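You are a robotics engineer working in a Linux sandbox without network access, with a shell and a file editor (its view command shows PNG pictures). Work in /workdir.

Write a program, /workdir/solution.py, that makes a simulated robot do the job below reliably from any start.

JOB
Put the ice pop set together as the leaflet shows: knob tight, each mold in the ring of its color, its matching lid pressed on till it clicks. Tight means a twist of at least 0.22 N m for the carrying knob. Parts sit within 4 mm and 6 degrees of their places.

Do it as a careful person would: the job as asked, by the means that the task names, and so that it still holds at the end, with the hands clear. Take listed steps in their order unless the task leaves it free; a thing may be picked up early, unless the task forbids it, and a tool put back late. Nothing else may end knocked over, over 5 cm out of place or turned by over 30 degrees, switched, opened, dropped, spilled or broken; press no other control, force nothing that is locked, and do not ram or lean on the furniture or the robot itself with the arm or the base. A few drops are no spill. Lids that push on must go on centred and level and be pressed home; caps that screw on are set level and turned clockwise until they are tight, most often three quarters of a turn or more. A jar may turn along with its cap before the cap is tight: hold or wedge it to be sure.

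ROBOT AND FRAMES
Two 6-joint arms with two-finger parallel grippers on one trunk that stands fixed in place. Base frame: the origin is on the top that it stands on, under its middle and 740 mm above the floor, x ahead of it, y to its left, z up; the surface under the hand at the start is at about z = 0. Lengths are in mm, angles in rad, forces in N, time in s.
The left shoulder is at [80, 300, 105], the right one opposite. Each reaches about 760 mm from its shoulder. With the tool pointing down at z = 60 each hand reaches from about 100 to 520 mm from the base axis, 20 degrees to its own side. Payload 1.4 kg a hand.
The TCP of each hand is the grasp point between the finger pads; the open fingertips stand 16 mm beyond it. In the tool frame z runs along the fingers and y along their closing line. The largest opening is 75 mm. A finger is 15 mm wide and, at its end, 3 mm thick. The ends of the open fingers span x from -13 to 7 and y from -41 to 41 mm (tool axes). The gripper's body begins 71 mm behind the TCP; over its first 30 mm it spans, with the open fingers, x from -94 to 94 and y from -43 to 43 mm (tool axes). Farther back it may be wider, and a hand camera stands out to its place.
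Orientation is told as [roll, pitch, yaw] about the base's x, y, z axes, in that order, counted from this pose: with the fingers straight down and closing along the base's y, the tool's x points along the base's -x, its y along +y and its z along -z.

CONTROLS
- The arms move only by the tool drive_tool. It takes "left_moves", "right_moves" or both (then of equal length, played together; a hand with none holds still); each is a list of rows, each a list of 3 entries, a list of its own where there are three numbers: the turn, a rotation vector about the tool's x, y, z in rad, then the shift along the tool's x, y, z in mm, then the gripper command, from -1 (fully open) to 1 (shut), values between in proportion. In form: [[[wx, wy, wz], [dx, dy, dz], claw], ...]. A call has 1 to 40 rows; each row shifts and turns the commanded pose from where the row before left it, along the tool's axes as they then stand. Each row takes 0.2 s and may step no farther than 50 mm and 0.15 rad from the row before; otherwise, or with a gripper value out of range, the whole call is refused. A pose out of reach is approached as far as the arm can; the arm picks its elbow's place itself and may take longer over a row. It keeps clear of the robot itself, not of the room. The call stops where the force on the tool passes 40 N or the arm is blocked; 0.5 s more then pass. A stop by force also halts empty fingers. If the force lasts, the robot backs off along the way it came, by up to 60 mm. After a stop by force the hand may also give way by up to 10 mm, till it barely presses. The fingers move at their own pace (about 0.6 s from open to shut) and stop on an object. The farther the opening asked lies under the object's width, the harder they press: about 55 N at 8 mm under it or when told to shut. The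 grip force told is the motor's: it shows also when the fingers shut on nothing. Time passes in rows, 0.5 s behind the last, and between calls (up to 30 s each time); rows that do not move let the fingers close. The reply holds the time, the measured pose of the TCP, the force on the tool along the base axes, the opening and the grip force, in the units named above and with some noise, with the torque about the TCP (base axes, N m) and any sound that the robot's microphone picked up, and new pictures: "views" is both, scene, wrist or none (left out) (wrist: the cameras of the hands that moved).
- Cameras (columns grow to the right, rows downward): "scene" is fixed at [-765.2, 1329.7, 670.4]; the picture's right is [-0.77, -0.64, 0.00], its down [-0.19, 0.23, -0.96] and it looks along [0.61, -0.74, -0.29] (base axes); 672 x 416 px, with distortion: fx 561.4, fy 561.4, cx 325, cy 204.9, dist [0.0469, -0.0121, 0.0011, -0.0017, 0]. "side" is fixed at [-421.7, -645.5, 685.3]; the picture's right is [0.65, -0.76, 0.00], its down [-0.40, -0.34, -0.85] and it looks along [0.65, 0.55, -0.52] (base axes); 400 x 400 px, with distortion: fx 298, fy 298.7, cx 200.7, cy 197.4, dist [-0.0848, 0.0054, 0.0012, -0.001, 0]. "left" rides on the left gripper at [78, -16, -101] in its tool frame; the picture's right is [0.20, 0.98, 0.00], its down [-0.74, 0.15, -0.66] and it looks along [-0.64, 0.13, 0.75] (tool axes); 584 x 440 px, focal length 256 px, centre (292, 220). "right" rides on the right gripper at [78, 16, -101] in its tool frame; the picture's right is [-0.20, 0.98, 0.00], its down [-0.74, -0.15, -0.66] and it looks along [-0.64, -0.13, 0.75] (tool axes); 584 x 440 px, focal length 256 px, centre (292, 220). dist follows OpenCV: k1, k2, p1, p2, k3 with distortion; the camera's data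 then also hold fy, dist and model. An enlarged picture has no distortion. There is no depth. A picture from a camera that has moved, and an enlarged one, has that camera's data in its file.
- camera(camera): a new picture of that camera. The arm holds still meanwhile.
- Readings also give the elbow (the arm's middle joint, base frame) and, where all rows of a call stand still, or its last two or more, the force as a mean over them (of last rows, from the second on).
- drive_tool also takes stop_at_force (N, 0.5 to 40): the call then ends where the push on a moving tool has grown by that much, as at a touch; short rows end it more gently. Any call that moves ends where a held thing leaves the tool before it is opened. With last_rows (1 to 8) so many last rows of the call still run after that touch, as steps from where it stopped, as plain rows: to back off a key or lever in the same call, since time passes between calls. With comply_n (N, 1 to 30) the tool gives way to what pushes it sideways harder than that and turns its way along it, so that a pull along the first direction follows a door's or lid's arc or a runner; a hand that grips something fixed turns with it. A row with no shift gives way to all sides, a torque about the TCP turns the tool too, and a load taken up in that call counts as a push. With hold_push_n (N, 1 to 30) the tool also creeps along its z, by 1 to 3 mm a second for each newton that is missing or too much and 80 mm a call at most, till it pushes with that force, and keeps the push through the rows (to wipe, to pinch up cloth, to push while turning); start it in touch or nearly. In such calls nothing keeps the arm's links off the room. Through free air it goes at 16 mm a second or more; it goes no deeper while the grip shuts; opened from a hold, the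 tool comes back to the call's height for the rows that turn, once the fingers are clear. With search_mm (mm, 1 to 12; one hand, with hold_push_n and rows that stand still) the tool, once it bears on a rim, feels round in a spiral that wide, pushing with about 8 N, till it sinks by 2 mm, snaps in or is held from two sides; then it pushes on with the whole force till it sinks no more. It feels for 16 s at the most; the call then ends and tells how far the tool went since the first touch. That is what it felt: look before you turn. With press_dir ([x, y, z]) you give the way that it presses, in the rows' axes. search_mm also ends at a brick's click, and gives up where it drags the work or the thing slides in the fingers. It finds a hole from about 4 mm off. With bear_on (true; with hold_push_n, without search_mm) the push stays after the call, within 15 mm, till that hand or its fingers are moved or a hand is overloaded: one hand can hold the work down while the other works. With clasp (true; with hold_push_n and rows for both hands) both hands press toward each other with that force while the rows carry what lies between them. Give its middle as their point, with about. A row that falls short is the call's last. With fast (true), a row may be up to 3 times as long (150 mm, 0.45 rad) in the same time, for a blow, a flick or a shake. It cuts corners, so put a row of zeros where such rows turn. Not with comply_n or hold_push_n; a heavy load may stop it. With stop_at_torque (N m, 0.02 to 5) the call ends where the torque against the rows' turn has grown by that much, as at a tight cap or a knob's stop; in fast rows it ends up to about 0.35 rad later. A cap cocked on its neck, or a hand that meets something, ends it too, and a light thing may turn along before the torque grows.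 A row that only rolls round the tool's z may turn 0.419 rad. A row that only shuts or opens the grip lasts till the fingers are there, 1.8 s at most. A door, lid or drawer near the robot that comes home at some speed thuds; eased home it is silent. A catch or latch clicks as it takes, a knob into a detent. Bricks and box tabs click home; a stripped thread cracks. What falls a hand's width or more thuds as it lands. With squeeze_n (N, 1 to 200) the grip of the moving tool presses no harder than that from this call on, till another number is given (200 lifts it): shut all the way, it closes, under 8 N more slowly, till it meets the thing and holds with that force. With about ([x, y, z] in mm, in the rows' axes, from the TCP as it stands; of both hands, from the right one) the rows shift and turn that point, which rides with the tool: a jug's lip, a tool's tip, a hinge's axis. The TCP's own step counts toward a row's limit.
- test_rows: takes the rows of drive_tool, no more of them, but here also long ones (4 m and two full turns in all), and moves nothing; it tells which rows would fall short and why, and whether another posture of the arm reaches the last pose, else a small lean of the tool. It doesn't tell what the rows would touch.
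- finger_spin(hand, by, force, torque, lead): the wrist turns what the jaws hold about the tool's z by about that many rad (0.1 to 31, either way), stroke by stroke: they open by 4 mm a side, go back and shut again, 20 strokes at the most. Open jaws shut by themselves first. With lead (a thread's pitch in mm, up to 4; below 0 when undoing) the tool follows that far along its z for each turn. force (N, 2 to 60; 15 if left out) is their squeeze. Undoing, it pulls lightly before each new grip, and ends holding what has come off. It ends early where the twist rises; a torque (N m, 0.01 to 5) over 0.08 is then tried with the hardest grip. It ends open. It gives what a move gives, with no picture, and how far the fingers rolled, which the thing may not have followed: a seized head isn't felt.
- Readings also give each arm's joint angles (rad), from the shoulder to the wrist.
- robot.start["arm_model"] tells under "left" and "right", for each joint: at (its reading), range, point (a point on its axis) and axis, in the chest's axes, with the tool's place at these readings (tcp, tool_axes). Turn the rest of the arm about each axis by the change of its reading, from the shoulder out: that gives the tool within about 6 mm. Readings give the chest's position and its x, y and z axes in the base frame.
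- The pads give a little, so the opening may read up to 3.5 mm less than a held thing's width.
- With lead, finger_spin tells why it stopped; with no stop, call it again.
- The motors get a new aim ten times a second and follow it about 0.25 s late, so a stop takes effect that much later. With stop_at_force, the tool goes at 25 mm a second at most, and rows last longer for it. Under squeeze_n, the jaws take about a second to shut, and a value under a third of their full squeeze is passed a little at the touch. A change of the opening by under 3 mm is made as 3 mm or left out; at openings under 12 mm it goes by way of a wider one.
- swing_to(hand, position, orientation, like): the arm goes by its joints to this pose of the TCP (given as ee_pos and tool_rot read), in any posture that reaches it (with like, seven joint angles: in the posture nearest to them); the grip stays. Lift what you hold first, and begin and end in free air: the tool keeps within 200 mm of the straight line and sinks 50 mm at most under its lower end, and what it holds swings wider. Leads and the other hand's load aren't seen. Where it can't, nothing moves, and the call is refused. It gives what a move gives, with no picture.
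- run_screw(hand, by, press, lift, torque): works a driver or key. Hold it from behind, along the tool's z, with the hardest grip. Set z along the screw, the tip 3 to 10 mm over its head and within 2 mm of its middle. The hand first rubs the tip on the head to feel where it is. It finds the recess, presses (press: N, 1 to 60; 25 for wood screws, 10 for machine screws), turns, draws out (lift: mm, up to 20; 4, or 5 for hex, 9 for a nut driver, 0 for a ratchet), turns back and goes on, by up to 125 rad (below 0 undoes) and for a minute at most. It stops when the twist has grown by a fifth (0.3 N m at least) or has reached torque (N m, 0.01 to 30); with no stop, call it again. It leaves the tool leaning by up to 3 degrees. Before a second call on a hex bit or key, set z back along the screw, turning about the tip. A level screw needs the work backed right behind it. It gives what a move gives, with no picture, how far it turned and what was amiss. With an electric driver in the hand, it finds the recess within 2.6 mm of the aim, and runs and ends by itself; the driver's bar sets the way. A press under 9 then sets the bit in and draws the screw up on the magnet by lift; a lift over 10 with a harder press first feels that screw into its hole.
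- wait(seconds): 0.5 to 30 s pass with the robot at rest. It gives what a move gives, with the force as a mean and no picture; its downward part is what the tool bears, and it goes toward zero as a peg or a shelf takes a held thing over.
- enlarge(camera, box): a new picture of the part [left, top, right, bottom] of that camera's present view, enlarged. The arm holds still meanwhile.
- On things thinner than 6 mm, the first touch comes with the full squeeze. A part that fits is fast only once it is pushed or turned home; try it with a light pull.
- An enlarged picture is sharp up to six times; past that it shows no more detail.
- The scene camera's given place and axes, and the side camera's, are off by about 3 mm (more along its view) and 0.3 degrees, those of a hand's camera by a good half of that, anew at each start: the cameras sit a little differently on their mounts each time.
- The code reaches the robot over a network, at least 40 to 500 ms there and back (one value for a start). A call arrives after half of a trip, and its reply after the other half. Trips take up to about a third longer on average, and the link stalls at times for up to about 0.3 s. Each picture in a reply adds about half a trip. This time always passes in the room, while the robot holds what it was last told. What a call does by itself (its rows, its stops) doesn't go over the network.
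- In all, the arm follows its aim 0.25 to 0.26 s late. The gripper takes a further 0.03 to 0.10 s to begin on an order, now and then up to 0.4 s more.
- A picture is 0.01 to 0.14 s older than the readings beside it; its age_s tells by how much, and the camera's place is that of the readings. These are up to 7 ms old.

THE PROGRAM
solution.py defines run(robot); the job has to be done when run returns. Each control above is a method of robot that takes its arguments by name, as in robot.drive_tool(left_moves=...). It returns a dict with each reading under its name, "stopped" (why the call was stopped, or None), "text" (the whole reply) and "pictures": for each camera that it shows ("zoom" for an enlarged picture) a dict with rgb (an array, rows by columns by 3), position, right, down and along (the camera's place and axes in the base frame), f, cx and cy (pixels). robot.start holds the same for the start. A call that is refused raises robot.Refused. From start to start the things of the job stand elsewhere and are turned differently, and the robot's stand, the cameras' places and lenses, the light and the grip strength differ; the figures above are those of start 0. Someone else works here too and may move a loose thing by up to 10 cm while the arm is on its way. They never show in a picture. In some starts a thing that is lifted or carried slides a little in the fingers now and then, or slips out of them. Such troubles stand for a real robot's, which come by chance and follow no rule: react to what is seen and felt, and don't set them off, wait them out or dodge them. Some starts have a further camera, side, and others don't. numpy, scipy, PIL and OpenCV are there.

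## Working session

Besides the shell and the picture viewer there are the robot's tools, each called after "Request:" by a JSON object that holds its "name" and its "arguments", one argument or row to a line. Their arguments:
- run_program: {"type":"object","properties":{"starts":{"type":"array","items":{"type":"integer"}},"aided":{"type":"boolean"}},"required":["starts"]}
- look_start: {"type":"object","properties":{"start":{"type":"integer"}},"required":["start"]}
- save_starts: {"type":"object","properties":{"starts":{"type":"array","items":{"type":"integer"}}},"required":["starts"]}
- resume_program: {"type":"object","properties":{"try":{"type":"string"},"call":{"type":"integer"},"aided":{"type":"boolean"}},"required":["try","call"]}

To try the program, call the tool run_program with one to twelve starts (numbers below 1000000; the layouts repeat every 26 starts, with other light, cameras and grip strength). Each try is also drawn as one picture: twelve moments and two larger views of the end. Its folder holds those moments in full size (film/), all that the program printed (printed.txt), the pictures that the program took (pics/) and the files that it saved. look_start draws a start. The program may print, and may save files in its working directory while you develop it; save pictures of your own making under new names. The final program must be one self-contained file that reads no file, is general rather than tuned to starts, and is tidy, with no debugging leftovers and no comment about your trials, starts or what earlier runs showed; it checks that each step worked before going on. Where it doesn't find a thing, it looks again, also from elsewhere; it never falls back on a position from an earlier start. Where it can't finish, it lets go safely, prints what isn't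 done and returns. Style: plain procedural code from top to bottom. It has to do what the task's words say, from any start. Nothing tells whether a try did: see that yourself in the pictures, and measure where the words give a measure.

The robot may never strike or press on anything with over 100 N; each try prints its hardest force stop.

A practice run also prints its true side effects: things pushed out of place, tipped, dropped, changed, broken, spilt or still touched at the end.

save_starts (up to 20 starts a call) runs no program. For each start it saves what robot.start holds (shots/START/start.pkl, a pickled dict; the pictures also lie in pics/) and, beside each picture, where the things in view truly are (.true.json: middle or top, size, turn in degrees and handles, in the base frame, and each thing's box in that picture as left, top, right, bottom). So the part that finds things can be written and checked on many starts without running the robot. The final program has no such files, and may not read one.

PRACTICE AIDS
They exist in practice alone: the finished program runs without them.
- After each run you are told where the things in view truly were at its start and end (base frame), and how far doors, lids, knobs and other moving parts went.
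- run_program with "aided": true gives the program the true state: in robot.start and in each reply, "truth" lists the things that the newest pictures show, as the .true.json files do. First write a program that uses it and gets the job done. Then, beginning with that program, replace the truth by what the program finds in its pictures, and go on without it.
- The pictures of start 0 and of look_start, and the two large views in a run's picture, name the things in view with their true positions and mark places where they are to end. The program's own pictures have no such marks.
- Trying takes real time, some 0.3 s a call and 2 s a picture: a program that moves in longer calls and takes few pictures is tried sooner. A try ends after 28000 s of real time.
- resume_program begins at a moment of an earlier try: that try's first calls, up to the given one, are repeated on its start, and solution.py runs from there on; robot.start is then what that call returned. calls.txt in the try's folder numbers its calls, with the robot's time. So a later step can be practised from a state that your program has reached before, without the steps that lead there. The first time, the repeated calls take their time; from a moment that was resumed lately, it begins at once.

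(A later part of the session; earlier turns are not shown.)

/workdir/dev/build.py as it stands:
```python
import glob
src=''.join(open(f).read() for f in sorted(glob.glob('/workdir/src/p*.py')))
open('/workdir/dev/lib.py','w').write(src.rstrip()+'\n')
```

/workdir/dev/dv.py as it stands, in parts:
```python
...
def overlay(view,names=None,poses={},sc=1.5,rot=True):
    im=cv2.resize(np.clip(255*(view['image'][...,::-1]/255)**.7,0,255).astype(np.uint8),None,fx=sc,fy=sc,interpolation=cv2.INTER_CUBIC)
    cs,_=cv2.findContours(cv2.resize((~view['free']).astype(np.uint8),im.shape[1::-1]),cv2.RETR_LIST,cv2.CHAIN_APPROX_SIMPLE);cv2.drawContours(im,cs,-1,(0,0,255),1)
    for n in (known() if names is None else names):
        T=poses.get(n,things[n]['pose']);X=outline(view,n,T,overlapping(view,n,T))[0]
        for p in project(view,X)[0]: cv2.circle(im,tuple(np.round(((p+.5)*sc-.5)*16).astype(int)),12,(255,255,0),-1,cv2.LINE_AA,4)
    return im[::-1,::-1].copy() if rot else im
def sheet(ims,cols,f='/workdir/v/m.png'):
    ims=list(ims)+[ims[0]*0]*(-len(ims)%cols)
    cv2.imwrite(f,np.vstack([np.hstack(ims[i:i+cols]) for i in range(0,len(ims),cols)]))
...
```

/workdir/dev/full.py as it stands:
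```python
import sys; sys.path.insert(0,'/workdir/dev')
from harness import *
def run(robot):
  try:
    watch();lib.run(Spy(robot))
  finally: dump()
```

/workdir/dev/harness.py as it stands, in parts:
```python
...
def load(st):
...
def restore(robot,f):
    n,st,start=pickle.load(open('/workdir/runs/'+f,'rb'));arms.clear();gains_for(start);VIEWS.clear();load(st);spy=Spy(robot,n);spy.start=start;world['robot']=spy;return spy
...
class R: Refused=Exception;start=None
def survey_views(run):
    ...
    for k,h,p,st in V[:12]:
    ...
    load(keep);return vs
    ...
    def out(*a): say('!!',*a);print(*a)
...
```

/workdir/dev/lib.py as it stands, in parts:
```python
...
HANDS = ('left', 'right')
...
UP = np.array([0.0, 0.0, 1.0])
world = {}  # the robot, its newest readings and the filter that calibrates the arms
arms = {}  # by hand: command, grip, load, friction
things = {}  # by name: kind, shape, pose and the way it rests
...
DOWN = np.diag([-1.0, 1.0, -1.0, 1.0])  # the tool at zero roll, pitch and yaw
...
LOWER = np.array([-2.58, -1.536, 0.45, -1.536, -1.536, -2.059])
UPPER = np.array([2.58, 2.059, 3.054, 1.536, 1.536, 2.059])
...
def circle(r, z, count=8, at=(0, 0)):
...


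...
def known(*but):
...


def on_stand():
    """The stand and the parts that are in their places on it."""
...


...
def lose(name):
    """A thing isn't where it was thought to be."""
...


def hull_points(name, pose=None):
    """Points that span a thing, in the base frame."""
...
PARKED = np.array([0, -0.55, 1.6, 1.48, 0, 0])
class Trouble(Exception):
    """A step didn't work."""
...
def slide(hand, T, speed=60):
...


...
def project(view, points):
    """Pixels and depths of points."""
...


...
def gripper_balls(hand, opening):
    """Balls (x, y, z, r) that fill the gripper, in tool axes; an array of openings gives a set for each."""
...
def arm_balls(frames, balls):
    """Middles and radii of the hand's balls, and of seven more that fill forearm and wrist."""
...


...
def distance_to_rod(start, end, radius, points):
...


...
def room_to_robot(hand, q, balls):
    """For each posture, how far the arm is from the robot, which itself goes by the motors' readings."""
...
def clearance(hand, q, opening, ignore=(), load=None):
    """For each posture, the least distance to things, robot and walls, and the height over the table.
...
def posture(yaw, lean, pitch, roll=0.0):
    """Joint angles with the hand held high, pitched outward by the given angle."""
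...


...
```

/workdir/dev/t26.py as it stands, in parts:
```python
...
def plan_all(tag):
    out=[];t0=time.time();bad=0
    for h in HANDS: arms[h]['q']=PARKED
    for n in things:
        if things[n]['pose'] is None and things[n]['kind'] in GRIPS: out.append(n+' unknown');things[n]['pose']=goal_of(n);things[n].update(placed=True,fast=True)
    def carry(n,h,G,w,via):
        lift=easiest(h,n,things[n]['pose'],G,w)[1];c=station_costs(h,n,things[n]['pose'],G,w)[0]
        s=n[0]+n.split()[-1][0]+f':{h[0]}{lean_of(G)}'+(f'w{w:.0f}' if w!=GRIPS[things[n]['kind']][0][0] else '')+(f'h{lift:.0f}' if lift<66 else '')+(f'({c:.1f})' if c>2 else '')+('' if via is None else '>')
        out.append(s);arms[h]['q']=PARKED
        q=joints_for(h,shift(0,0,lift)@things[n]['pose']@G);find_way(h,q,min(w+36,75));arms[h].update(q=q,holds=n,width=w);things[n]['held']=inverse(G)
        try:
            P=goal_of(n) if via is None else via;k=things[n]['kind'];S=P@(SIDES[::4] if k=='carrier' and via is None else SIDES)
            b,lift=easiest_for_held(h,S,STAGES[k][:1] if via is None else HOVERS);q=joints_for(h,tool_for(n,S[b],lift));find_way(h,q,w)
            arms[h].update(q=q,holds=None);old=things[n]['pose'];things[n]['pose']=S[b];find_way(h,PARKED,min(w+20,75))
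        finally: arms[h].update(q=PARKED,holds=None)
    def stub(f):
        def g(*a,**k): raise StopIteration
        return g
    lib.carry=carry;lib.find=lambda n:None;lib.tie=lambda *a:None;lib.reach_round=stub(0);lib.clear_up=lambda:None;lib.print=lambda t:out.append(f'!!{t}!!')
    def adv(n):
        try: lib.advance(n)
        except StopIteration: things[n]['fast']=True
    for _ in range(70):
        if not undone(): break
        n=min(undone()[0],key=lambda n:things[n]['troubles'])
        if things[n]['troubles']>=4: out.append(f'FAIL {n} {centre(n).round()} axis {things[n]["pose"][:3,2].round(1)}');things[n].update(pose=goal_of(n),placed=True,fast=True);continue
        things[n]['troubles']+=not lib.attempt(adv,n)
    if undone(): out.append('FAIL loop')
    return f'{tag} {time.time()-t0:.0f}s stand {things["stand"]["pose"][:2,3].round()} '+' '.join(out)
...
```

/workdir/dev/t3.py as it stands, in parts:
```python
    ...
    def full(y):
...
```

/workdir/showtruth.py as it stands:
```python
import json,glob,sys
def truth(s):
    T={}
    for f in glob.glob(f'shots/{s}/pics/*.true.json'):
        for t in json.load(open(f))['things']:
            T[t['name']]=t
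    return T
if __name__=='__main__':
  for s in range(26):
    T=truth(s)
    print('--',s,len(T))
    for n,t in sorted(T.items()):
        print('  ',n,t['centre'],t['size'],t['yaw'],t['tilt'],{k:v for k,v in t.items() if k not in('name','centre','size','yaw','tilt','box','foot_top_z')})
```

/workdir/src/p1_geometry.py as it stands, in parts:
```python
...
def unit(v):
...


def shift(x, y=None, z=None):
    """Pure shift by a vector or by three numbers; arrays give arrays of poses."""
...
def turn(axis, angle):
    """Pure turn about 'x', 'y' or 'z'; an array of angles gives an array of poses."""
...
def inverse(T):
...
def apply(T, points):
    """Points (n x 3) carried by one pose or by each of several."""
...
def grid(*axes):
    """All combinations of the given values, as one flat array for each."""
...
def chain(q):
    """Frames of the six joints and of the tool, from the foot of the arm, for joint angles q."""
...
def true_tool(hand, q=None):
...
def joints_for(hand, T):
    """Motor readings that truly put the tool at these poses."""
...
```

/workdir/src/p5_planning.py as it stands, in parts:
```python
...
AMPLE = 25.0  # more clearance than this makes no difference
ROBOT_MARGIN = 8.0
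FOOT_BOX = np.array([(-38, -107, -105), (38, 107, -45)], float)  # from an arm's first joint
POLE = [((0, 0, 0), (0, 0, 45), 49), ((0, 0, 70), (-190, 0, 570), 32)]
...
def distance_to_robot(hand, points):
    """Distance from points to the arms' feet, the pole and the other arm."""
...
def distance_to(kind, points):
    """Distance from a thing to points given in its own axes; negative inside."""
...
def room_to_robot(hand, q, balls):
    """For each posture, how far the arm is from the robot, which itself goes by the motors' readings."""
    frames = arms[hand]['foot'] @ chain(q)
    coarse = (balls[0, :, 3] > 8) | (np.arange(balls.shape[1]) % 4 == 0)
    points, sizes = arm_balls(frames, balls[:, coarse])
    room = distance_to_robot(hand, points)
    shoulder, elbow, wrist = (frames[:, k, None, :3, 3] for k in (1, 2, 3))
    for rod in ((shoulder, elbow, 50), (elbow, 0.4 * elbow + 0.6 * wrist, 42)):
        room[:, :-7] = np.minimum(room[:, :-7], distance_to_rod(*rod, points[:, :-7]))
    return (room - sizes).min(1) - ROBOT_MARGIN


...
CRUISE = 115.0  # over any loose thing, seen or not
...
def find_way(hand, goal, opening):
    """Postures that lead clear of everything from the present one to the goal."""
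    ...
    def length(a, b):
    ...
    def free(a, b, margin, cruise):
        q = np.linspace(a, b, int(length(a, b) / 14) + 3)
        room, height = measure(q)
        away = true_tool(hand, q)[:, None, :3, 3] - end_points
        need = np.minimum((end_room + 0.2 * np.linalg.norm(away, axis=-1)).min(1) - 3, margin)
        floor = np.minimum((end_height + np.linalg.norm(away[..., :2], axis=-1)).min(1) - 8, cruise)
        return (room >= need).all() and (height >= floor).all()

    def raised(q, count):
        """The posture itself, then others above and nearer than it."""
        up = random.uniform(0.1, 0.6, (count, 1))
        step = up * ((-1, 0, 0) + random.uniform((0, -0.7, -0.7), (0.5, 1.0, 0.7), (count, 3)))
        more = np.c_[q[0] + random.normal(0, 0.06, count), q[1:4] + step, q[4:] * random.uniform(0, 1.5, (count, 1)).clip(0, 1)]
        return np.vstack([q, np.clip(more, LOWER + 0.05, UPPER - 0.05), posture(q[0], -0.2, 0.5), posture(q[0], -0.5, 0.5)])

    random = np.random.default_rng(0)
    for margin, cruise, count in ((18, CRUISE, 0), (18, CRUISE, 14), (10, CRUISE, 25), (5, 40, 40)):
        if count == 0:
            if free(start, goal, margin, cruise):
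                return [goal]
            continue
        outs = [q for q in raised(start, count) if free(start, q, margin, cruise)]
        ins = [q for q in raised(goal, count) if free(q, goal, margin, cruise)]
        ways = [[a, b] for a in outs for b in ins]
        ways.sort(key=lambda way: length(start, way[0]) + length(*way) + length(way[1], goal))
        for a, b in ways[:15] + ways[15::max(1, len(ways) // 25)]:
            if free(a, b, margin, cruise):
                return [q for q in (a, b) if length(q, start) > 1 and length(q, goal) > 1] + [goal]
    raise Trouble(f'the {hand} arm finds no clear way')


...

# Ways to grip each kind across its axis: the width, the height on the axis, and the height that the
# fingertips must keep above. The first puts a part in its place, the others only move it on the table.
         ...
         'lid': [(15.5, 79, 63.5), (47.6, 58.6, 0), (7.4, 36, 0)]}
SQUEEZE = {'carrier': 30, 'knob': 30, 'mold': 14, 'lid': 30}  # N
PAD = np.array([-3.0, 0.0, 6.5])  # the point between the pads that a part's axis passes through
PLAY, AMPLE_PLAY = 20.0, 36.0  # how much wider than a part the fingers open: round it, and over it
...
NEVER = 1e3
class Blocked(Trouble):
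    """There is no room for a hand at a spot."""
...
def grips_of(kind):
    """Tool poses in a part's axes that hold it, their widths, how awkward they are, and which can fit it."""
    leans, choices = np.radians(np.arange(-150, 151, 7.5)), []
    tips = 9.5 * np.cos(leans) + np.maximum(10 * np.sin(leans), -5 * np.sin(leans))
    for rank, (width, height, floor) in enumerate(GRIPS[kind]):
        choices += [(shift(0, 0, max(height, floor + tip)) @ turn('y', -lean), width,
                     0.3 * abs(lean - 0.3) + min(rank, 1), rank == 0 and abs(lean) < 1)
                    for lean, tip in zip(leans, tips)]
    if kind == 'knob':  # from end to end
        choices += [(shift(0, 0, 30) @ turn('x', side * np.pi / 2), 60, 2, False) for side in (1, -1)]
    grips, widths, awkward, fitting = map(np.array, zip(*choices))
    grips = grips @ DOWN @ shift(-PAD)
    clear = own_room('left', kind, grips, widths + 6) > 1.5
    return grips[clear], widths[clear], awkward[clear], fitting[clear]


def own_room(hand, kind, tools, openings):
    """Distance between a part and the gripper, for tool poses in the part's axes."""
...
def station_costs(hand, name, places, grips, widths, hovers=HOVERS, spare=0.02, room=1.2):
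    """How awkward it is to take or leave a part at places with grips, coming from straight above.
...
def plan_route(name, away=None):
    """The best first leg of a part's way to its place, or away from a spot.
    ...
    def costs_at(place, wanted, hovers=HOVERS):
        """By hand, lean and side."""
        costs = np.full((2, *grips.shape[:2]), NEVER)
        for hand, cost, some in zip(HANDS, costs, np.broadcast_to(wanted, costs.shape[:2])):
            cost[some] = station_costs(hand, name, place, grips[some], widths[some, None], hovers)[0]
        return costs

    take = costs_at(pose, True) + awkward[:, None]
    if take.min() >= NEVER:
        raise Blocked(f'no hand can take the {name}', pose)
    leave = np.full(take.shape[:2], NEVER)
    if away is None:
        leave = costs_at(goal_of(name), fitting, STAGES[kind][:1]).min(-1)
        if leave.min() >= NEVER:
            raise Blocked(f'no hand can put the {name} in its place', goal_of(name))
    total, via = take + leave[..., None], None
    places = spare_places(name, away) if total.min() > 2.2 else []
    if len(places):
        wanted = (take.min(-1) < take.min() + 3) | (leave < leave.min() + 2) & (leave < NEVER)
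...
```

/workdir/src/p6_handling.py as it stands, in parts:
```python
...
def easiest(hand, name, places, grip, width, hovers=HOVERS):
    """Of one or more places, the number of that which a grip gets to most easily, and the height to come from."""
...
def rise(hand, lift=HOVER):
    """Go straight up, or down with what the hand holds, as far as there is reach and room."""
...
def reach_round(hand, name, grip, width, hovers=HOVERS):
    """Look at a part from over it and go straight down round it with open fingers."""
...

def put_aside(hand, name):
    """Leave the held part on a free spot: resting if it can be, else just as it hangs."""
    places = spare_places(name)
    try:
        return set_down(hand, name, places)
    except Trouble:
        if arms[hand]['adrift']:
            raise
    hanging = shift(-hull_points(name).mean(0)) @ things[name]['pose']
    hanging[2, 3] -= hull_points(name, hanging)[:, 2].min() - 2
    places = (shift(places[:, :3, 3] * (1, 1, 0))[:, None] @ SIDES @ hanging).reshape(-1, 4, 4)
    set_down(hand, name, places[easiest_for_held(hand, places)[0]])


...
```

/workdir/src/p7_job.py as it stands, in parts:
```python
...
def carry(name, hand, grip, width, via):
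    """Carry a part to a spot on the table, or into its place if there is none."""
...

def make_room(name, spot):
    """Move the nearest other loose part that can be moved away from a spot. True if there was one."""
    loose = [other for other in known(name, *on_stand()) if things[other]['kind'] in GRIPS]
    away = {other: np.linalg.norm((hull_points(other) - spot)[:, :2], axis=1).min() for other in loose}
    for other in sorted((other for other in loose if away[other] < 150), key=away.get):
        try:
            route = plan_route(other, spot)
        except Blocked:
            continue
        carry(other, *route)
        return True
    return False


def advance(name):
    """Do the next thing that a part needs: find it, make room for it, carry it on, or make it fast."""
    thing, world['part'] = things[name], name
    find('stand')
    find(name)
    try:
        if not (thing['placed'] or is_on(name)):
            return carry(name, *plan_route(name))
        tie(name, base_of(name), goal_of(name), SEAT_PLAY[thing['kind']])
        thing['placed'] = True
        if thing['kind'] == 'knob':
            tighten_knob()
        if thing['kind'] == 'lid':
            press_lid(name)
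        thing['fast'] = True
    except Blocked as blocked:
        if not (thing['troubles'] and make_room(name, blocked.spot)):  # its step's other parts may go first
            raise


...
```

```bash
cd /workdir && python - <<'E'
s=open('src/p5_planning.py').read()
s=s.replace("ROBOT_MARGIN = 8.0\n","")
s=s.replace('''    """For each posture, how far the arm is from the robot, which itself goes by the motors' readings."""
''','''    """For each posture, a safe share of the arm's distance from the robot, which goes by its readings."""
''')
s=s.replace("    return (room - sizes).min(1) - ROBOT_MARGIN\n","    return 0.55 * (room - sizes).min(1) - 0.5\n")
s=s.replace("need = np.minimum((end_room + 0.2 * np.linalg.norm(away, axis=-1)).min(1) - 3, margin)","need = np.minimum((end_room + margin / 90 * np.linalg.norm(away, axis=-1)).min(1) - 3, margin)")
s=s.replace("((18, CRUISE, 0), (18, CRUISE, 14), (10, CRUISE, 25), (5, 40, 40))","((18, CRUISE, 0), (18, CRUISE, 14), (10, CRUISE, 25), (4, 40, 60))")
old=s[s.index("    leans, choices = np.radians"):s.index("    clear = own_room('left'")]
s=s.replace(old,'''    leans, choices = np.radians(np.arange(-150, 151, 7.5)), []
    tips = 9.5 * np.cos(leans) + np.maximum(10 * np.sin(leans), -5 * np.sin(leans))
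    for rank, (width, height, floor, short) in enumerate(GRIPS[kind]):
        choices += [(shift(0, 0, max(height, floor + tip)) @ turn('y', -lean) @ shift(0, 0, short), width,
                     0.3 * abs(lean - 0.3) + min(rank, 1), rank == 0 and abs(lean) < 1)
                    for lean, tip in zip(leans, tips)]
    if kind == 'knob':  # from end to end
        choices += [(shift(0, 0, 30) @ turn('x', side * np.pi / 2) @ shift(0, 0, 6), 60, 2, False)
                    for side in (1, -1)]
    grips, widths, awkward, fitting = map(np.array, zip(*choices))
    grips = grips @ DOWN @ shift(-PAD)
''')
old=s[s.index("# Ways to grip each kind across"):s.index("SQUEEZE =")]
s=s.replace(old,'''# Ways to grip each kind across its axis: the width, the height on the axis, the height that the
# fingertips must keep above, and how far the pads stop short of the axis.
# The first puts a part in its place, the others only move it on the table.
GRIPS = {'carrier': [(36, 0, 7.5, 0)],
         'knob': [(27.4, 47, 0, 0), (27.4, 38, 0, 4)],
         'mold': [(39, 78, 0, 0), (38, 72, 0, 4), (35, 48, 0, 4), (32, 20, 0, 4)],
         'lid': [(15.5, 79, 63.5, 0), (15.5, 79, 63.5, 3.5), (47.6, 58.6, 0, 3), (7.4, 36, 0, 3)]}
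''')
s=s.replace('''    if take.min() >= NEVER:
        raise Blocked(f'no hand can take the {name}', pose)
''','''    if take.min() > 4 + things[name]['troubles'] / 2:
        raise Blocked(f'no hand can well take the {name}', pose)
''')
s+='''

def plan_shove(name):
    """How to push a part toward more room with shut fingers: the hand, its pose at the part, the stroke."""
    pose, kind, hull = things[name]['pose'], things[name]['kind'], hull_points(name)
    low, high = world['bounds']
    yaws, pitches, backs = grid(np.radians(np.arange(0, 360, 30)), (0.15, 0.5, 0.9), np.arange(20, 120, 8))
    fingers = turn('z', yaws) @ turn('y', pitches) @ DOWN @ shift(0, 0, -16)
    best = (NEVER, None, None, None)
    for stroke in circle(80, 0, 16):
        swept = hull + np.linspace(0, stroke, 5)[:, None]
        rooms = [distance_to(things[other]['kind'], apply(inverse(things[other]['pose']), swept))
                 for other in known(name)]
        rooms += [distance_to_robot('left', swept), *np.moveaxis(swept[..., :2] - low, -1, 0),
                  *np.moveaxis(high - swept[..., :2], -1, 0)]
        rooms = np.min(rooms, axis=(0, 2))
        if rooms.min() < min(rooms[0], 4) - 1:
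            continue
        starts = hull.mean(0) * (1, 1, 0) - np.outer(backs, unit(stroke))
        grips = inverse(pose) @ shift(starts + np.outer(5 + 8 * np.sin(pitches), UP)) @ fingers
        near = own_room('left', kind, grips, 0)
        grips = grips[(near > 5) & (near < 14)]
        for hand in HANDS:
            costs = station_costs(hand, name, shift(np.linspace(0, stroke, 3))[:, None] @ pose, grips, -PLAY)[0]
            costs = costs.mean(0) + costs.max(0) - min(rooms[-1], 70) / 12
            if costs.min(initial=NEVER) < min(best[0], NEVER / 2):
                best = costs.min(), hand, grips[costs.argmin()], stroke
    if best[1] is None:
        raise Blocked(f'no hand can push the {name}', pose)
    return best[1:]
'''
open('src/p5_planning.py','w').write(s)

s=open('src/p6_handling.py').read()
s=s.replace('''def put_aside(hand, name):''','''def shove(name, hand, grip, stroke):
    """Push a part along the table."""
    reach_round(hand, name, grip, -PLAY)
    slide(hand, shift(stroke) @ true_tool(hand), 30)
    slide(hand, shift(-0.08 * stroke) @ true_tool(hand), 30)
    rise(hand)
    things[name]['pose'] = shift(stroke) @ things[name]['pose']
    lose(name)


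def put_aside(hand, name):''')
open('src/p6_handling.py','w').write(s)

s=open('src/p7_job.py').read()
old=s[s.index("def make_room"):s.index("def advance")]
s=s.replace(old,'''def make_room(name, spot):
    """Push a part off a tight spot that it lies on, or else carry the nearest other loose part away."""
    if np.array_equal(spot, things[name]['pose'][:3, 3]) and not things[name]['placed']:
        with contextlib.suppress(Blocked):
            return shove(name, *plan_shove(name))
    loose = [other for other in known(name, *on_stand()) if things[other]['kind'] in GRIPS]
    away = {other: np.linalg.norm((hull_points(other) - spot)[:, :2], axis=1).min() for other in loose}
    for other in sorted((other for other in loose if away[other] < 150), key=away.get):
        with contextlib.suppress(Blocked):
            return carry(other, *plan_route(other, spot))
    raise Blocked(f'no room can be made for the {name}', shift(spot))


''')
s=s.replace('''        if not (thing['troubles'] and make_room(name, blocked.spot)):  # its step's other parts may go first
            raise
''','''        if not thing['troubles']:  # the other parts of its step go first
            raise
        make_room(name, blocked.spot)
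''')
open('src/p7_job.py','w').write(s)
s=open('dev/t26.py').read()
s=s.replace("    def stub(f):","""    def shove(n,h,G,st):
        lift=easiest(h,n,things[n]['pose'],G,-PLAY)[1];c=station_costs(h,n,things[n]['pose'],G,-PLAY)[0];out.append(f'PUSH {n} {h[0]} {st[:2].round()} ({c:.1f})')
        find_way(h,joints_for(h,shift(0,0,lift)@things[n]['pose']@G),16);things[n]['pose']=shift(st*.9)@things[n]['pose']
    lib.shove=shove
    def stub(f):""").replace("['troubles']>=4","['troubles']>=8")
open('dev/t26.py','w').write(s)
E
python dev/build.py; cd dev; OMP_NUM_THREADS=1 timeout 570 python t26.py 013_start{3,4,5,11} 026_start{8,14,15,16,17,19,21,23}  2>&1 | tail -20
```

```text
    result = (True, func(*args, **kwds))
                    ~~~~^^^^^^^^^^^^^^^
  File "/workdir/dev/t26.py", line 39, in one
    restore(R(),f'{run}/ck_survey.pkl');return plan_all(run)
    ~~~~~~~^^^^^^^^^^^^^^^^^^^^^^^^^^^^
  File "/workdir/dev/harness.py", line 36, in restore
    n,st,start=pickle.load(open('/workdir/runs/'+f,'rb'));arms.clear();gains_for(start);VIEWS.clear();load(st);spy=Spy(robot,n);spy.start=start;world['robot']=spy;return spy
                           ~~~~^^^^^^^^^^^^^^^^^^^^^^^^^
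FileNotFoundError: [Errno 2] No such file or directory: '/workdir/runs/026_start23/ck_survey.pkl'
"""

The above exception was the direct cause of the following exception:

Traceback (most recent call last):
  File "/workdir/dev/t26.py", line 42, in <module>
    for r in p.imap(one,sys.argv[1:] or [r.split('/')[-1] for r in sorted(glob.glob('/workdir/runs/013_*')+glob.glob('/workdir/runs/026_*'))]): print(r,flush=True)
             ~~~~~~^^^^^^^^^^^^^^^^^^^^^^^^^^^^^^^^^^^^^^^^^^^^^^^^^^^^^^^^^^^^^^^^^^^^^^^^^^^^^^^^^^^^^^^^^^^^^^^^^^^^^^^^^^^^^^^^^^^^^^^^^^^
FileNotFoundError: [Errno 2] No such file or directory: '/workdir/runs/026_start23/ck_survey.pkl'
```

```bash
cd /workdir/dev; OMP_NUM_THREADS=1 timeout 570 python t26.py 013_start{3,4,5,11,23} 026_start{8,14,15,16,17,19,21}  2>&1 | tail -20
```

```text
013_start3 34s stand [ 295. -222.] cc:r15 kk:r90> kk:r53 rm:r22 om:r23 ym:r53 gm:r23 !!no hand can well take the blue mold!! pm:r30 PUSH blue mold l [31. 74.] (0.6) bm:l105w32h30(2.4)> bm:r53 rl:r53 ol:r45 yl:r53 gl:r30 bl:l98> bl:r45 pl:r23
013_start4 28s stand [ 339. -168.] cc:r15 kk:r105> kk:r53 rm:l38 om:r15 ym:r45 gm:r38 bm:l53 pm:r38 !!no hand can well take the red lid!! ol:l53 yl:r23 PUSH red lid l [ 0. 80.] (0.4) rl:l105w48> rl:l53 gl:r53 bl:l68> bl:l53 pl:l53
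013_start5 26s stand [ 368. -176.] cc:r15 kk:r53h30(2.8) rm:l45 om:r23 ym:r45 gm:r45 bm:r22 pm:r38 rl:l53 ol:r53 yl:l105> yl:r53 gl:r53 bl:l53> bl:l53 pl:r30
013_start11 62s stand [345. 130.] cc:l15 kk:r75> kk:r53 rm:l23 om:l23 ym:l15 gm:r30 bm:l23 pm:r38 rl:l105> rl:r53 ol:l75> ol:l30 yl:l82> yl:r45 gl:l75> gl:r38 !!no hand can well take the blue lid!! pl:l53 PUSH blue lid l [ 0. 80.] (0.6) bl:l82> bl:r45
013_start23 62s stand [341. 211.] cc:l15 kk:l45 rm:l30 om:r30> om:l15 ym:l53> ym:l15 gm:r38 bm:l23 pm:l53 rl:l82> rl:l53 ol:l82> ol:l53 yl:r23> yl:l23 gl:r98> gl:r53 bl:l120w48> bl:r45 pl:l98> pl:r53
026_start8 73s stand [352. -68.] cc:r15 kk:r98> kk:r53 rm:l23 om:r23 ym:r75w38h48(2.1)> !!the right arm finds no clear way!! ym:r75w38h48(2.1)> !!the right arm finds no clear way!! ym:r75w38h48(2.1)> !!the right arm finds no clear way!! ym:r75w38h48(2.1)> !!the right arm finds no clear way!! ym:r75w38h48(2.1)> !!the right arm finds no clear way!! ym:r75w38h48(2.1)> !!the right arm finds no clear way!! ym:r75w38h48(2.1)> !!the right arm finds no clear way!! ym:r75w38h48(2.1)> !!the right arm finds no clear way!! FAIL yellow mold [ 30. 132.  17.] axis [-0.5 -0.8  0. ] gm:r23 bm:l38 pm:r52 rl:l75> rl:l45 ol:l53 yl:r53 gl:r23 bl:r30 pl:l105> pl:r53
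026_start14 25s stand [ 360. -196.] cc:r15 kk:r53 rm:r15 om:r15 ym:r53 gm:r30 bm:r30 pm:r38 rl:l53 ol:l53 yl:r75h30(2.8)> yl:r23 gl:l68> gl:r53 bl:r52 pl:l52
026_start15 29s stand [ 304. -179.] cc:r7 kk:r105> kk:r53 rm:r38 om:r30 ym:r23 gm:r30 bm:l45 pm:r15 rl:r38 ol:l53 yl:l82> yl:r52 gl:l45 bl:l53 pl:l75> pl:l53
026_start16 22s stand [ 429. -129.] cc:r7 kk:r90w60> kk:r53 rm:r38 om:r30 ym:l53 gm:r23 bm:l38 pm:l45 rl:r90> rl:r53 ol:r52 yl:l53 gl:l53 bl:l52 pl:l52
026_start17 36s stand [ 397. -101.] cc:r15 kk:r135> kk:r53 rm:l30 om:r23 ym:l30> ym:r45 gm:r23 bm:l45 pm:r45 rl:l38 ol:l53h48 yl:l98> yl:r45 gl:r52 bl:l120w48> bl:r30 pl:r38
026_start19 25s stand [ 246. -239.] cc:r15 kk:r90w60> kk:r53 rm:r23 om:r68> om:l38 ym:r15 gm:r15 bm:r15 pm:r30 rl:l53> rl:l53 ol:r45 yl:r23 gl:l53 bl:r53 pl:r53
026_start21 21s stand [405. 120.] cc:l30 kk:r53 rm:l15 om:l45 ym:l23 gm:r38 bm:l23 pm:r45 rl:l53 ol:l82> ol:l53 yl:l45h30(3.1) gl:l53 bl:l53 pl:l53
83500
```

```bash
cd /workdir/dev; sed -i "s/q=joints_for(h,shift(0,0,lift)@things\[n\]\['pose'\]@G);find_way/q=joints_for(h,shift(0,0,lift)@things[n]['pose']@G);world['aim']=h,q;find_way/; s/q=joints_for(h,tool_for(n,S\[b\],lift));find_way/q=joints_for(h,tool_for(n,S[b],lift));world['aim']=h,q;find_way/" t26.py; cat > t36.py <<'E'
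from harness import *
restore(R(),'026_start8/ck_orange_mold.pkl');n='yellow mold'
for h in HANDS: arms[h]['q']=PARKED
h,G,w,via=plan_route(n);lift=easiest(h,n,things[n]['pose'],G,w)[1];q=joints_for(h,shift(0,0,lift)@things[n]['pose']@G);print(h,q,lift)
Q=np.linspace(q,PARKED,25);print(np.array(clearance(h,Q,75)));print(room_to_robot(h,Q,gripper_balls(h,np.full(25,75.))))
Q=np.linspace(q,q-(0.5,0,0,0,0,0),10);print(np.array(clearance(h,Q,75)))
for p in (posture(q[0],-.2,.5),posture(q[0],-.5,.5)): print(np.array(clearance(h,np.linspace(q,p,10),75)))
E
python t36.py
```

```text
right [ 1.75  0.69  1.06  1.41 -0.26 -0.81] 48.0
[[  4.88  -6.5   -9.54  -2.15   9.74  22.74  22.83  22.73  22.62  22.52  22.42  22.32  22.21  22.11  22.01  21.91  21.8   21.7   21.6   21.5   21.4   21.29  21.19  21.09  20.99]
 [ 48.69  64.95  80.73  95.99 110.69 124.82 138.33 151.21 163.42 174.96 185.8  195.93 205.34 214.01 221.94 229.13 235.57 241.27 246.23 250.46 253.97 256.76 258.86 260.28 261.04]]
[ 4.88 -6.5  -9.54 -2.15  9.74 22.74 22.83 22.73 22.62 22.52 22.42 22.32 22.21 22.11 22.01 21.91 21.8  21.7  21.6  21.5  21.4  21.29 21.19 21.09 20.99]
[[ 4.88  1.3   0.54  2.78  7.46 13.79 21.13 23.45 20.59 23.45]
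 [48.69 49.11 49.54 49.96 50.38 50.8  51.21 51.62 52.02 52.41]]
[[  4.88 -10.8  -23.28 -12.32   4.16  -4.18  -4.41   0.5    9.06  19.14]
 [ 48.69  80.8  111.14 139.48 165.61 189.37 210.63 229.28 245.29 258.62]]
[[  4.88 -13.95 -18.12   1.41  -7.66  -3.95   7.05  16.76  21.26  20.99]
 [ 48.69  85.72 119.2  148.75 174.03 194.83 211.01 222.54 229.47 231.97]]
```

```bash
cd /workdir && python - <<'E'
s=open('src/p5_planning.py').read()
old=s[s.index("    def raised(q, count):"):s.index("    raise Trouble(f'the {hand} arm finds no clear way')")]
s=s.replace(old,'''    def raised(q, count, scatter):
        """The posture itself, then others above and nearer than it."""
        step = (-1, 0, 0) + random.uniform((0, -0.7, -0.7), (0.5, 1.0, 0.7), (count, 3))
        more = np.c_[q[0] + random.normal(0, 0.06, count), q[1:4] + random.uniform(0.1, 0.6, (count, 1)) * step,
                     q[4:] * random.uniform(0, 1.5, (count, 1)).clip(0, 1)]
        more = np.clip(more + random.normal(0, scatter, more.shape), LOWER + 0.05, UPPER - 0.05)
        return np.vstack([q, more, posture(q[0], -0.2, 0.5), posture(q[0], -0.5, 0.5)])

    if free(start, goal, 18, CRUISE):
        return [goal]
    random = np.random.default_rng(int(1e6 * np.abs(start).sum()))
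    for margin, cruise, count, scatter in ((18, CRUISE, 14, 0), (10, CRUISE, 25, 0), (8, 80, 80, 0.3),
                                           (4, 40, 150, 0.3)):
        outs = [q for q in raised(start, count, scatter) if free(start, q, margin, cruise)]
        ins = [q for q in raised(goal, count, scatter) if free(q, goal, margin, cruise)]
        ways = [[a, b] for a in outs for b in ins]
        ways.sort(key=lambda way: length(start, way[0]) + length(*way) + length(way[1], goal))
        for a, b in ways[:15] + ways[15::max(1, len(ways) // 25)]:
            if free(a, b, margin, cruise):
                return [q for q in (a, b) if length(q, start) > 1 and length(q, goal) > 1] + [goal]
''')
open('src/p5_planning.py','w').write(s)
E
python dev/build.py; cd dev; OMP_NUM_THREADS=1 timeout 570 python t26.py 026_start{8,15}  2>&1 | tail -20; cd ..; python - <<'E'
from showtruth import truth
import numpy as np
for s in range(26):
    T=truth(s)
    def f(n):
        t=T.get(n);return '-' if t is None else f"{t['centre'][0]:.0f},{t['centre'][1]:.0f}"+(f"/{t['tilt']:.0f}" if t['tilt']>5 else '')+('H' if 'lid' in n and 'holder' not in n and t['centre'][2]>40 else '')
    print(s,f('ice pop stand'),'h',f('lid holder'),T['lid holder']['yaw'] if 'lid holder' in T else '','l',f('ice pop leaflet'),'c',f('mold carrier'),'k',f('carrying knob'),'|',' '.join(f(c+' ice pop mold') for c in 'red orange yellow green blue purple'.split()),'|',' '.join(f(c+' ice pop lid') for c in 'red orange yellow green blue purple'.split()))
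E
```

```text
026_start8 38s stand [352. -68.] cc:r15 kk:r98> kk:r53 rm:l23 om:r23 ym:r75w38h48(2.1)> ym:r38 gm:r23 bm:l38 pm:r52 rl:l75> rl:l45 ol:l53 yl:r53 gl:r23 bl:r30 pl:l105> pl:r53
026_start15 30s stand [ 304. -179.] cc:r7 kk:r105> kk:r53 rm:r38 om:r30 ym:r23 gm:r30 bm:l45 pm:r15 rl:r38 ol:l53 yl:l82> yl:r52 gl:l45 bl:l53 pl:l75> pl:l53
81692
0 298,-63 h 287,175 -90.0 l - c 313,-376 k 89,-96/94 | 456,37 486,-457 476,-58 476,-241 430,212 473,-325 | 93,137/71 504,132/71 513,337/71 496,220/71 180,163/71 415,335/71
1 353,33 h 287,275 -90.0 l - c 343,-194 k 350,-431/94 | 454,171 235,-356 162,205 498,-368 279,436 134,-136 | 391,324/71 553,306/71 138,109/71 174,-11/71 170,439/71 461,457/71
2 357,-160 h -  l 638,-195 c 245,-362 k 212,-648/94 | 269,241 409,-317 528,188 385,-413 445,170 535,-642 | 110,144/71 447,94/71 360,275/71 423,5/71 192,-64/71 167,-188/71
3 297,-220 h 249,6 -87.0 l - c 136,-563 k 337,-564/94 | 371,23 456,-528 526,161 320,-434 128,190 375,-662 | 109,-178/71 437,126/71 151,-391/71 443,-12/71 327,213/71 176,75H
4 340,-170 h 287,75 -90.0 l - c 326,-404 k 471,-419/94 | 476,-32 155,-123 113,156 465,-634 472,311 483,-536 | 377,140/71 422,48/71 243,-37H 111,13/71 324,268/71 557,141/71
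5 375,-176 h 287,75 -90.0 l - c 325,-396 k 148,-511/94 | 181,-227 374,-659 488,-39 565,-516 401,-36 549,-401 | 105,78/71 152,-131/71 554,164/71 182,-15/71 524,259/71 443,113/71
6 347,-170 h 287,75 -90.0 l 637,-163 c 195,-468 k 188,-272/94 | 522,141 407,-643 - 527,-439 450,282 326,-611 | 121,141/71 188,-175/71 490,-139/71 433,94/71 435,191/71 272,280/71
7 314,-201 h 287,75 -90.0 l - c 207,-443 k 112,-585/94 | 434,-7 483,-471 105,117 465,-111 536,246 347,-674 | 57,-145/71 386,290/71 315,-57/71 142,-85/71 355,37H 490,90/71
8 347,-70 h 287,175 -90.0 l - c 260,-295 k 445,-195/94 | 210,380 275,-460 26,130/87 444,-535 561,309 364,-509 | 422,251/71 548,198/71 132,68/71 124,-78/71 460,132/71 403,74/71
9 347,130 h 287,375 -90.0 l - c 195,-67 k 420,-163/94 | 384,426 399,-38 442,425 344,-164 497,109 441,-253 | 552,466/71 325,541/71 159,208/71 454,284/71 44,422/71 462,580/71
10 355,-190 h 287,75 -90.0 l 641,-170 c 231,-447 k 491,-452/94 | 480,16 498,-217 - 392,-498 166,175 388,-351 | 171,-112/71 469,99/71 275,252/71 437,246/71 239,-34H 204,-256/71
11 347,130 h 287,375 -90.0 l - c 186,-87 k 542,-216/94 | 502,196 403,-8 325,554 355,-280 496,384 210,-302 | 477,514/71 164,479/71 145,192/71 429,324/71 202,330/116 177,94/71
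12 347,-70 h 287,175 -90.0 l - c 256,-299 k 159,-489/94 | 438,368 566,-474 483,206 437,-494 158,28 326,-473 | 397,234/71 149,139/71 160,-94/71 257,378/71 61,121/71 433,76/71
13 347,-70 h 287,175 -90.0 l - c 239,-293 k 415,-297/94 | 593,184 448,-376 162,189 635,-370 238,329 283,-518 | 490,79/71 468,225/71 367,345/71 150,-1/71 588,299/71 174,-92/71
14 350,-198 h 287,75 -90.0 l - c 314,-456 k 454,-521/94 | 157,-154 499,-297 438,187 534,-446 55,-79 422,-637 | 440,86/71 126,160/71 168,-282/71 336,253/71 495,-18/71 380,-27/71
15 297,-179 h -  l 636,-190 c 227,-403 k 363,-626/94 | 497,33 387,-329 477,-150 235,-657 571,78 386,-424 | 355,113H 72,107/71 524,203/71 405,-10/71 203,247/71 376,264/71
16 421,-128 h 287,175 -90.0 l - c 242,-441 k 594,-360/94 | 469,80 283,-169 445,355 469,-316 528,278 155,-215 | 47,133/71 230,44/71 357,337/71 150,-92/71 172,149/71 218,-27/71
17 396,-104 h 302,119 -86.0 l - c 319,-361 k 469,-476/94 | 442,79 489,-412 498,276 460,-277 570,143 295,-628 | 136,-6/71 281,327/71 108,-126/71 240,-129/71 449,169/116 156,165/71
18 325,-182 h 287,75 -90.0 l - c 241,-411 k 272,-637/94 | 484,-67 530,-637 203,242 421,-451 478,142 572,-438 | 402,-36/71 597,179/71 90,-107/71 218,59H 107,93/71 163,-75/71
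19 250,-229 h -  l 599,-217 c 110,-586 k 116,-426/94 | 403,-174 604,-478 436,-88 253,-663 351,-35 413,-382 | 428,236/71 146,165/71 430,28/71 209,229/71 381,121/71 24,-129/71
20 339,-160 h 287,75 -90.0 l - c 253,-430 k 131,-611/94 | 118,125 482,-406 490,56 486,-231 407,76 446,-500 | 387,338/71 132,-58/71 618,115/71 277,260/71 414,2/71 434,191/71
21 404,113 h 287,375 -90.0 l - c 341,-99 k 515,-159/94 | 274,222 140,-214 438,549 309,-300 124,481 427,-338 | 516,451/71 456,333/71 160,296/71 114,93/71 347,554/71 204,80/71
22 347,230 h 287,475 -90.0 l - c 332,-232 k 132,63/94 | 109,475 322,-40 350,654 538,-22 425,667 425,24 | 446,534/71 184,266/71 532,498/71 227,91/71 440,408/71 485,309/71
23 343,209 h 287,475 -90.0 l - c 194,-57 k 429,-116/94 | 501,449 527,-182 469,698 391,40 104,456 335,-225 | 454,339/71 430,387/71 159,265/71 156,122/71 538,596/71 484,259/71
24 339,-204 h 287,75 -90.0 l - c 244,-424 k 409,-496/94 | 583,120 489,-160 408,231 493,-313 403,101 527,-573 | 501,138/71 86,79/71 412,-10/71 480,-14/71 277,303/71 131,-146/71
25 350,-202 h 237,125 -90.0 l - c 171,-504 k 453,-620/94 | 57,108 158,-232 362,175 343,-359 337,-16 429,-451 | 192,316/71 507,149/71 123,19/71 152,-115/71 516,278/71 408,75/71
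```

```bash
cd /workdir/dev; python -m pyflakes lib.py 2>&1 | head; cat t24.py; cat > lint.py <<'E'
import ast,builtins,sys
src=open('/workdir/dev/lib.py').read();t=ast.parse(src)
import symtable
top=symtable.symtable(src,'x','exec');G={s.get_name() for s in top.get_symbols() if s.is_assigned() or s.is_imported() or s.is_namespace()};used=set()
def walk(tb):
    for s in tb.get_symbols():
        if s.is_referenced() and (s.is_global() or tb is top):
            used.add(s.get_name())
            if s.get_name() not in G and not hasattr(builtins,s.get_name()): print('undefined',s.get_name(),'in',tb.get_name())
        if tb is not top and s.is_local() and s.is_assigned() and not s.is_referenced() and not s.get_name().startswith('_') and not any(s.get_name() in [x.get_name() for x in c.get_symbols()] for c in tb.get_children()): print('unused local',s.get_name(),'in',tb.get_name())
        if tb is not top and s.is_local() and s.get_name() in G: print('shadows',s.get_name(),'in',tb.get_name())
    for c in tb.get_children(): walk(c)
walk(top);print('unused',G-used)
E
python lint.py
```

```text
python3.13: No module named pyflakes
"why is a thing not discovered: t24 run name"
from harness import *
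run,name=sys.argv[1],sys.argv[2].replace('_',' ');s=int(run.split('start')[1]);vs=survey_views(run);t=truth_of(s)[true_name(name)];print(t['centre'],t['tilt'])
things[name]['pose']=None;ims=[]
for i,v in enumerate(vs):
    uv,d=project(v,np.array([t['centre']],float))
    if not in_sight(v,uv,d)[0]: continue
    out=[];best={}
    for pose in search(v,name,(-40,-850),(740,850)):
        f=fit_outline(v,name,pose,spread_in(v,name,pose,rest_spread(name,pose)))
        if np.linalg.norm(centre(name,f['pose'])-t['centre'])<50: best={name:f['pose']}
        out.append(f"{centre(name,f['pose']).round()} g{f['good']:.2f} s{f['shown']:.2f} n{f['count']} o{f['odd']:.0f}")
    print(i,out);ims.append(overlay(v,list(best),best,sc=1))
sheet(ims,min(3,len(ims)))
shadows kind in faces_of
shadows kind in probes_of
shadows kind in list_things
shadows color in list_things
shadows corners in path_through
unused local tool in view_from
unused local aside in outline
unused local low in overlapping
unused local high in overlapping
unused local seat in search
unused local score in search
unused local count in gripper_balls
shadows kind in part_balls
shadows kind in distance_to
unused local ins in find_way
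shadows kind in grips_of
unused local rank in grips_of
unused local width in grips_of
unused local height in grips_of
unused local floor in grips_of
unused local short in grips_of
shadows kind in own_room
shadows kind in spare_places
shadows kind in plan_route
shadows kind in plan_shove
shadows rise in find_table
unused local leans in viewpoints
unused local lens in viewpoints
shadows doubt in measure_held
shadows kind in lower_onto_place
unused {'run', 'kind'}
```

```bash
cd /workdir/dev; python - <<'E'
from harness import *
vs=survey_views('026_start8');sheet([overlay(vs[i],sc=.9) for i in (0,3,4,5,10,11)],3)
E
cd ..; cp dev/full.py solution.py
```

```text
(no output)
```

View /workdir/v/m.png

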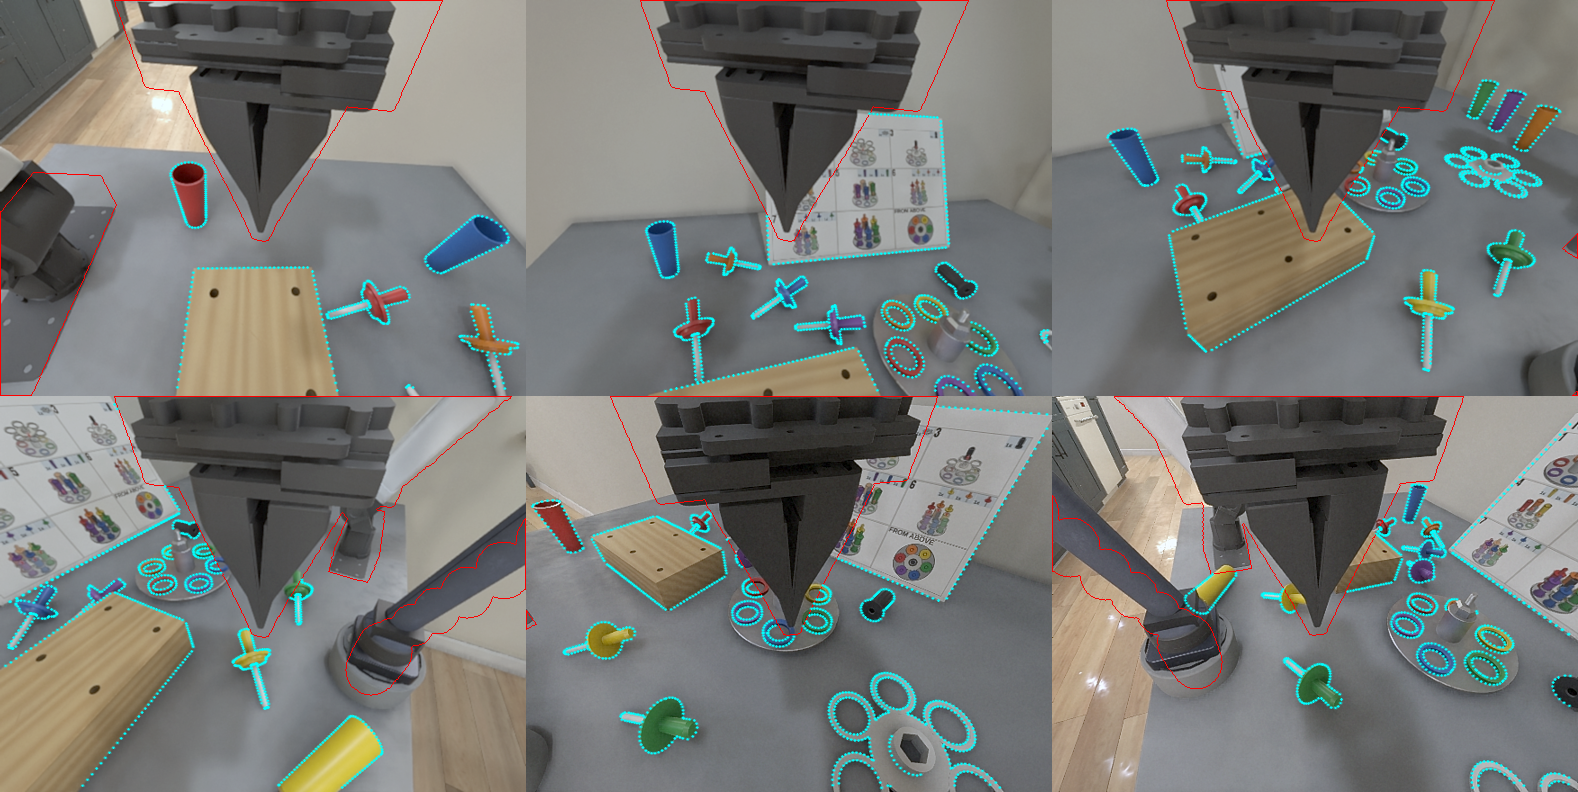

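```bash
cd /workdir/dev; cat > t37.py <<'E'
from harness import *
ims=[]
for run in ('026_start8','026_start20'):
  vs=survey_views(run)
  for i in (5,11):
    v=vs[i];im=np.clip(255*(v['image'][...,::-1]/255)**.7,0,255).astype(np.uint8).copy()
    for x,c in ((0,(0,255,0)),(-.2,(0,255,255)),(-.38,(0,0,255))):
        P=np.array([(x*z,0,70+z) for z in range(0,500,20)],float);uv,d=project(v,P)
        for p in uv[d>20]: cv2.circle(im,p.astype(int).tolist(),2,c,-1)
    for z in (0,45):
        for p in project(v,circle(49,z,24))[0]: cv2.circle(im,p.astype(int).tolist(),1,(255,0,0),-1)
    ims.append(im[::-1,::-1])
sheet(ims,2)
E
python t37.py
```

```text
(no output)
```

View /workdir/v/m.png

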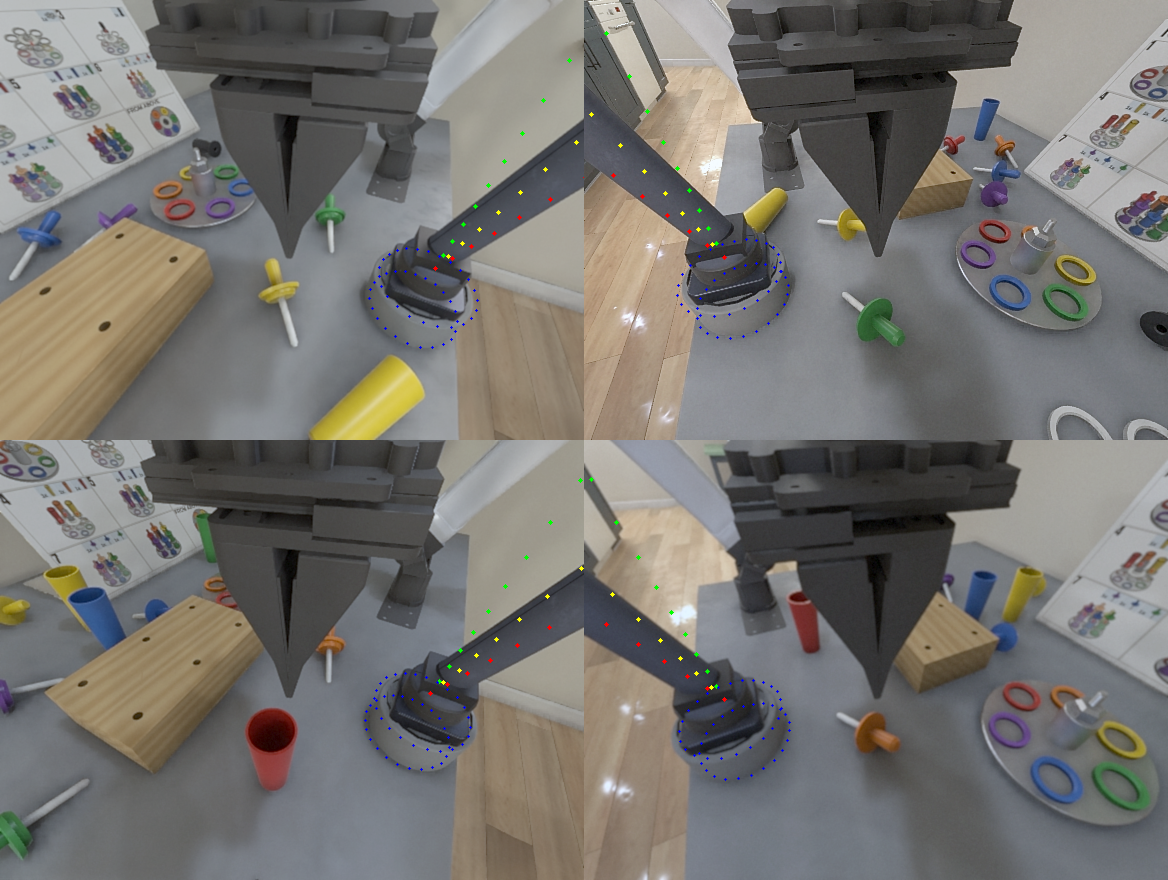

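```bash
cd /workdir/dev; cat > t38.py <<'E'
from harness import *
from scipy.optimize import least_squares
B,Fq=pickle.load(open('/tmp/orc.pkl','rb'))
restore(R(),'026_start15/ck_survey.pkl')
def prep(S):
    P=[];Fs=[]
    for h in HANDS:
        q=np.array([q for hh,q,op in S if hh==h]);F=arms[h]['foot']@chain(q);b=gripper_balls(h,np.full(len(q),75.));x,s=arm_balls(F,b);f=F[:,:4,:3,3].copy()
        if h=='right': x[...,1]*=-1;f[...,1]*=-1
        P.append(x);Fs.append(f)
    return np.vstack(P),np.vstack(Fs),s
PB,FB,S=prep(B);PF,FF,S=prep(Fq[::3]);nb=len(S)-7
def parts(p,P,F):
    hx,hy,top,ru,rp,sl,rb,hb,cam,palm,arm,x0=p;s=S.copy();s[nb-6]+=cam;s[nb-21:nb-9]+=palm;s[nb:]+=arm
    e=np.abs(np.stack([P[...,0]-60,np.abs(P[...,1])-300,P[...,2]],-1))-(hx,hy,top)
    box=(np.linalg.norm(np.maximum(e,0),axis=-1)+np.minimum(e.max(-1),0)-s).min(1)
    up=(distance_to_rod(F[:,1,None],F[:,2,None],ru,P[:,:nb])-s[:nb]).min(1)
    pole=(distance_to_rod((x0,0,70),(x0-sl*5,0,570),rp,P)-s).min(1)
    pb=(distance_to_rod((0,0,0),(0,0,hb),rb,P)-s).min(1)
    return np.array([box,up,pole,pb])
p0=np.array([38,107,60,50,26,20,49,45,0,0,0,0.])
keep=parts(p0,PF,FF).min(0)<25;PF,FF=PF[keep],FF[keep]
def res(p): return np.r_[parts(p,PB,FB).min(0),.4*np.minimum(parts(p,PF,FF).min(0),0),.15*(p-p0)]
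r=least_squares(res,p0,loss='soft_l1',f_scale=4);print(r.x)
for p in (r.x,p0):
  d=parts(p,PB,FB);k=d.argmin(0)
  for i,n in enumerate('box upper pole polebase'.split()):
    if (k==i).any(): print(n,(k==i).sum(),np.percentile(d[i,k==i],[0,10,50,90,97,100]))
  print('free',np.percentile(parts(p,PF,FF).min(0),[0,1,5,10]))
E
python t38.py
```

```text
[ 36.74 109.05  59.74  49.59  27.72  34.73  58.33  20.96 -12.18   7.45  -0.02   3.01]
box 75 [-9.85 -3.22 -0.84  4.34  8.04  8.72]
upper 231 [-15.13  -6.26   0.45   5.57   7.44  10.08]
pole 137 [-14.04  -6.97   0.11   7.19   8.81  10.63]
polebase 32 [-11.9   -3.96   0.41   4.11   7.49   8.11]
free [-11.91  -5.69  -0.78   1.65]
box 68 [-9.15 -6.45 -1.19  5.06 10.73 12.22]
upper 238 [-24.11 -18.56  -4.68   4.4    9.64  11.62]
pole 132 [-28.21 -20.34  -7.23   3.79   8.95  16.44]
polebase 37 [-14.45  -5.61   1.37   5.87   8.15   9.81]
free [-27.53 -18.34 -10.48  -5.78]
```

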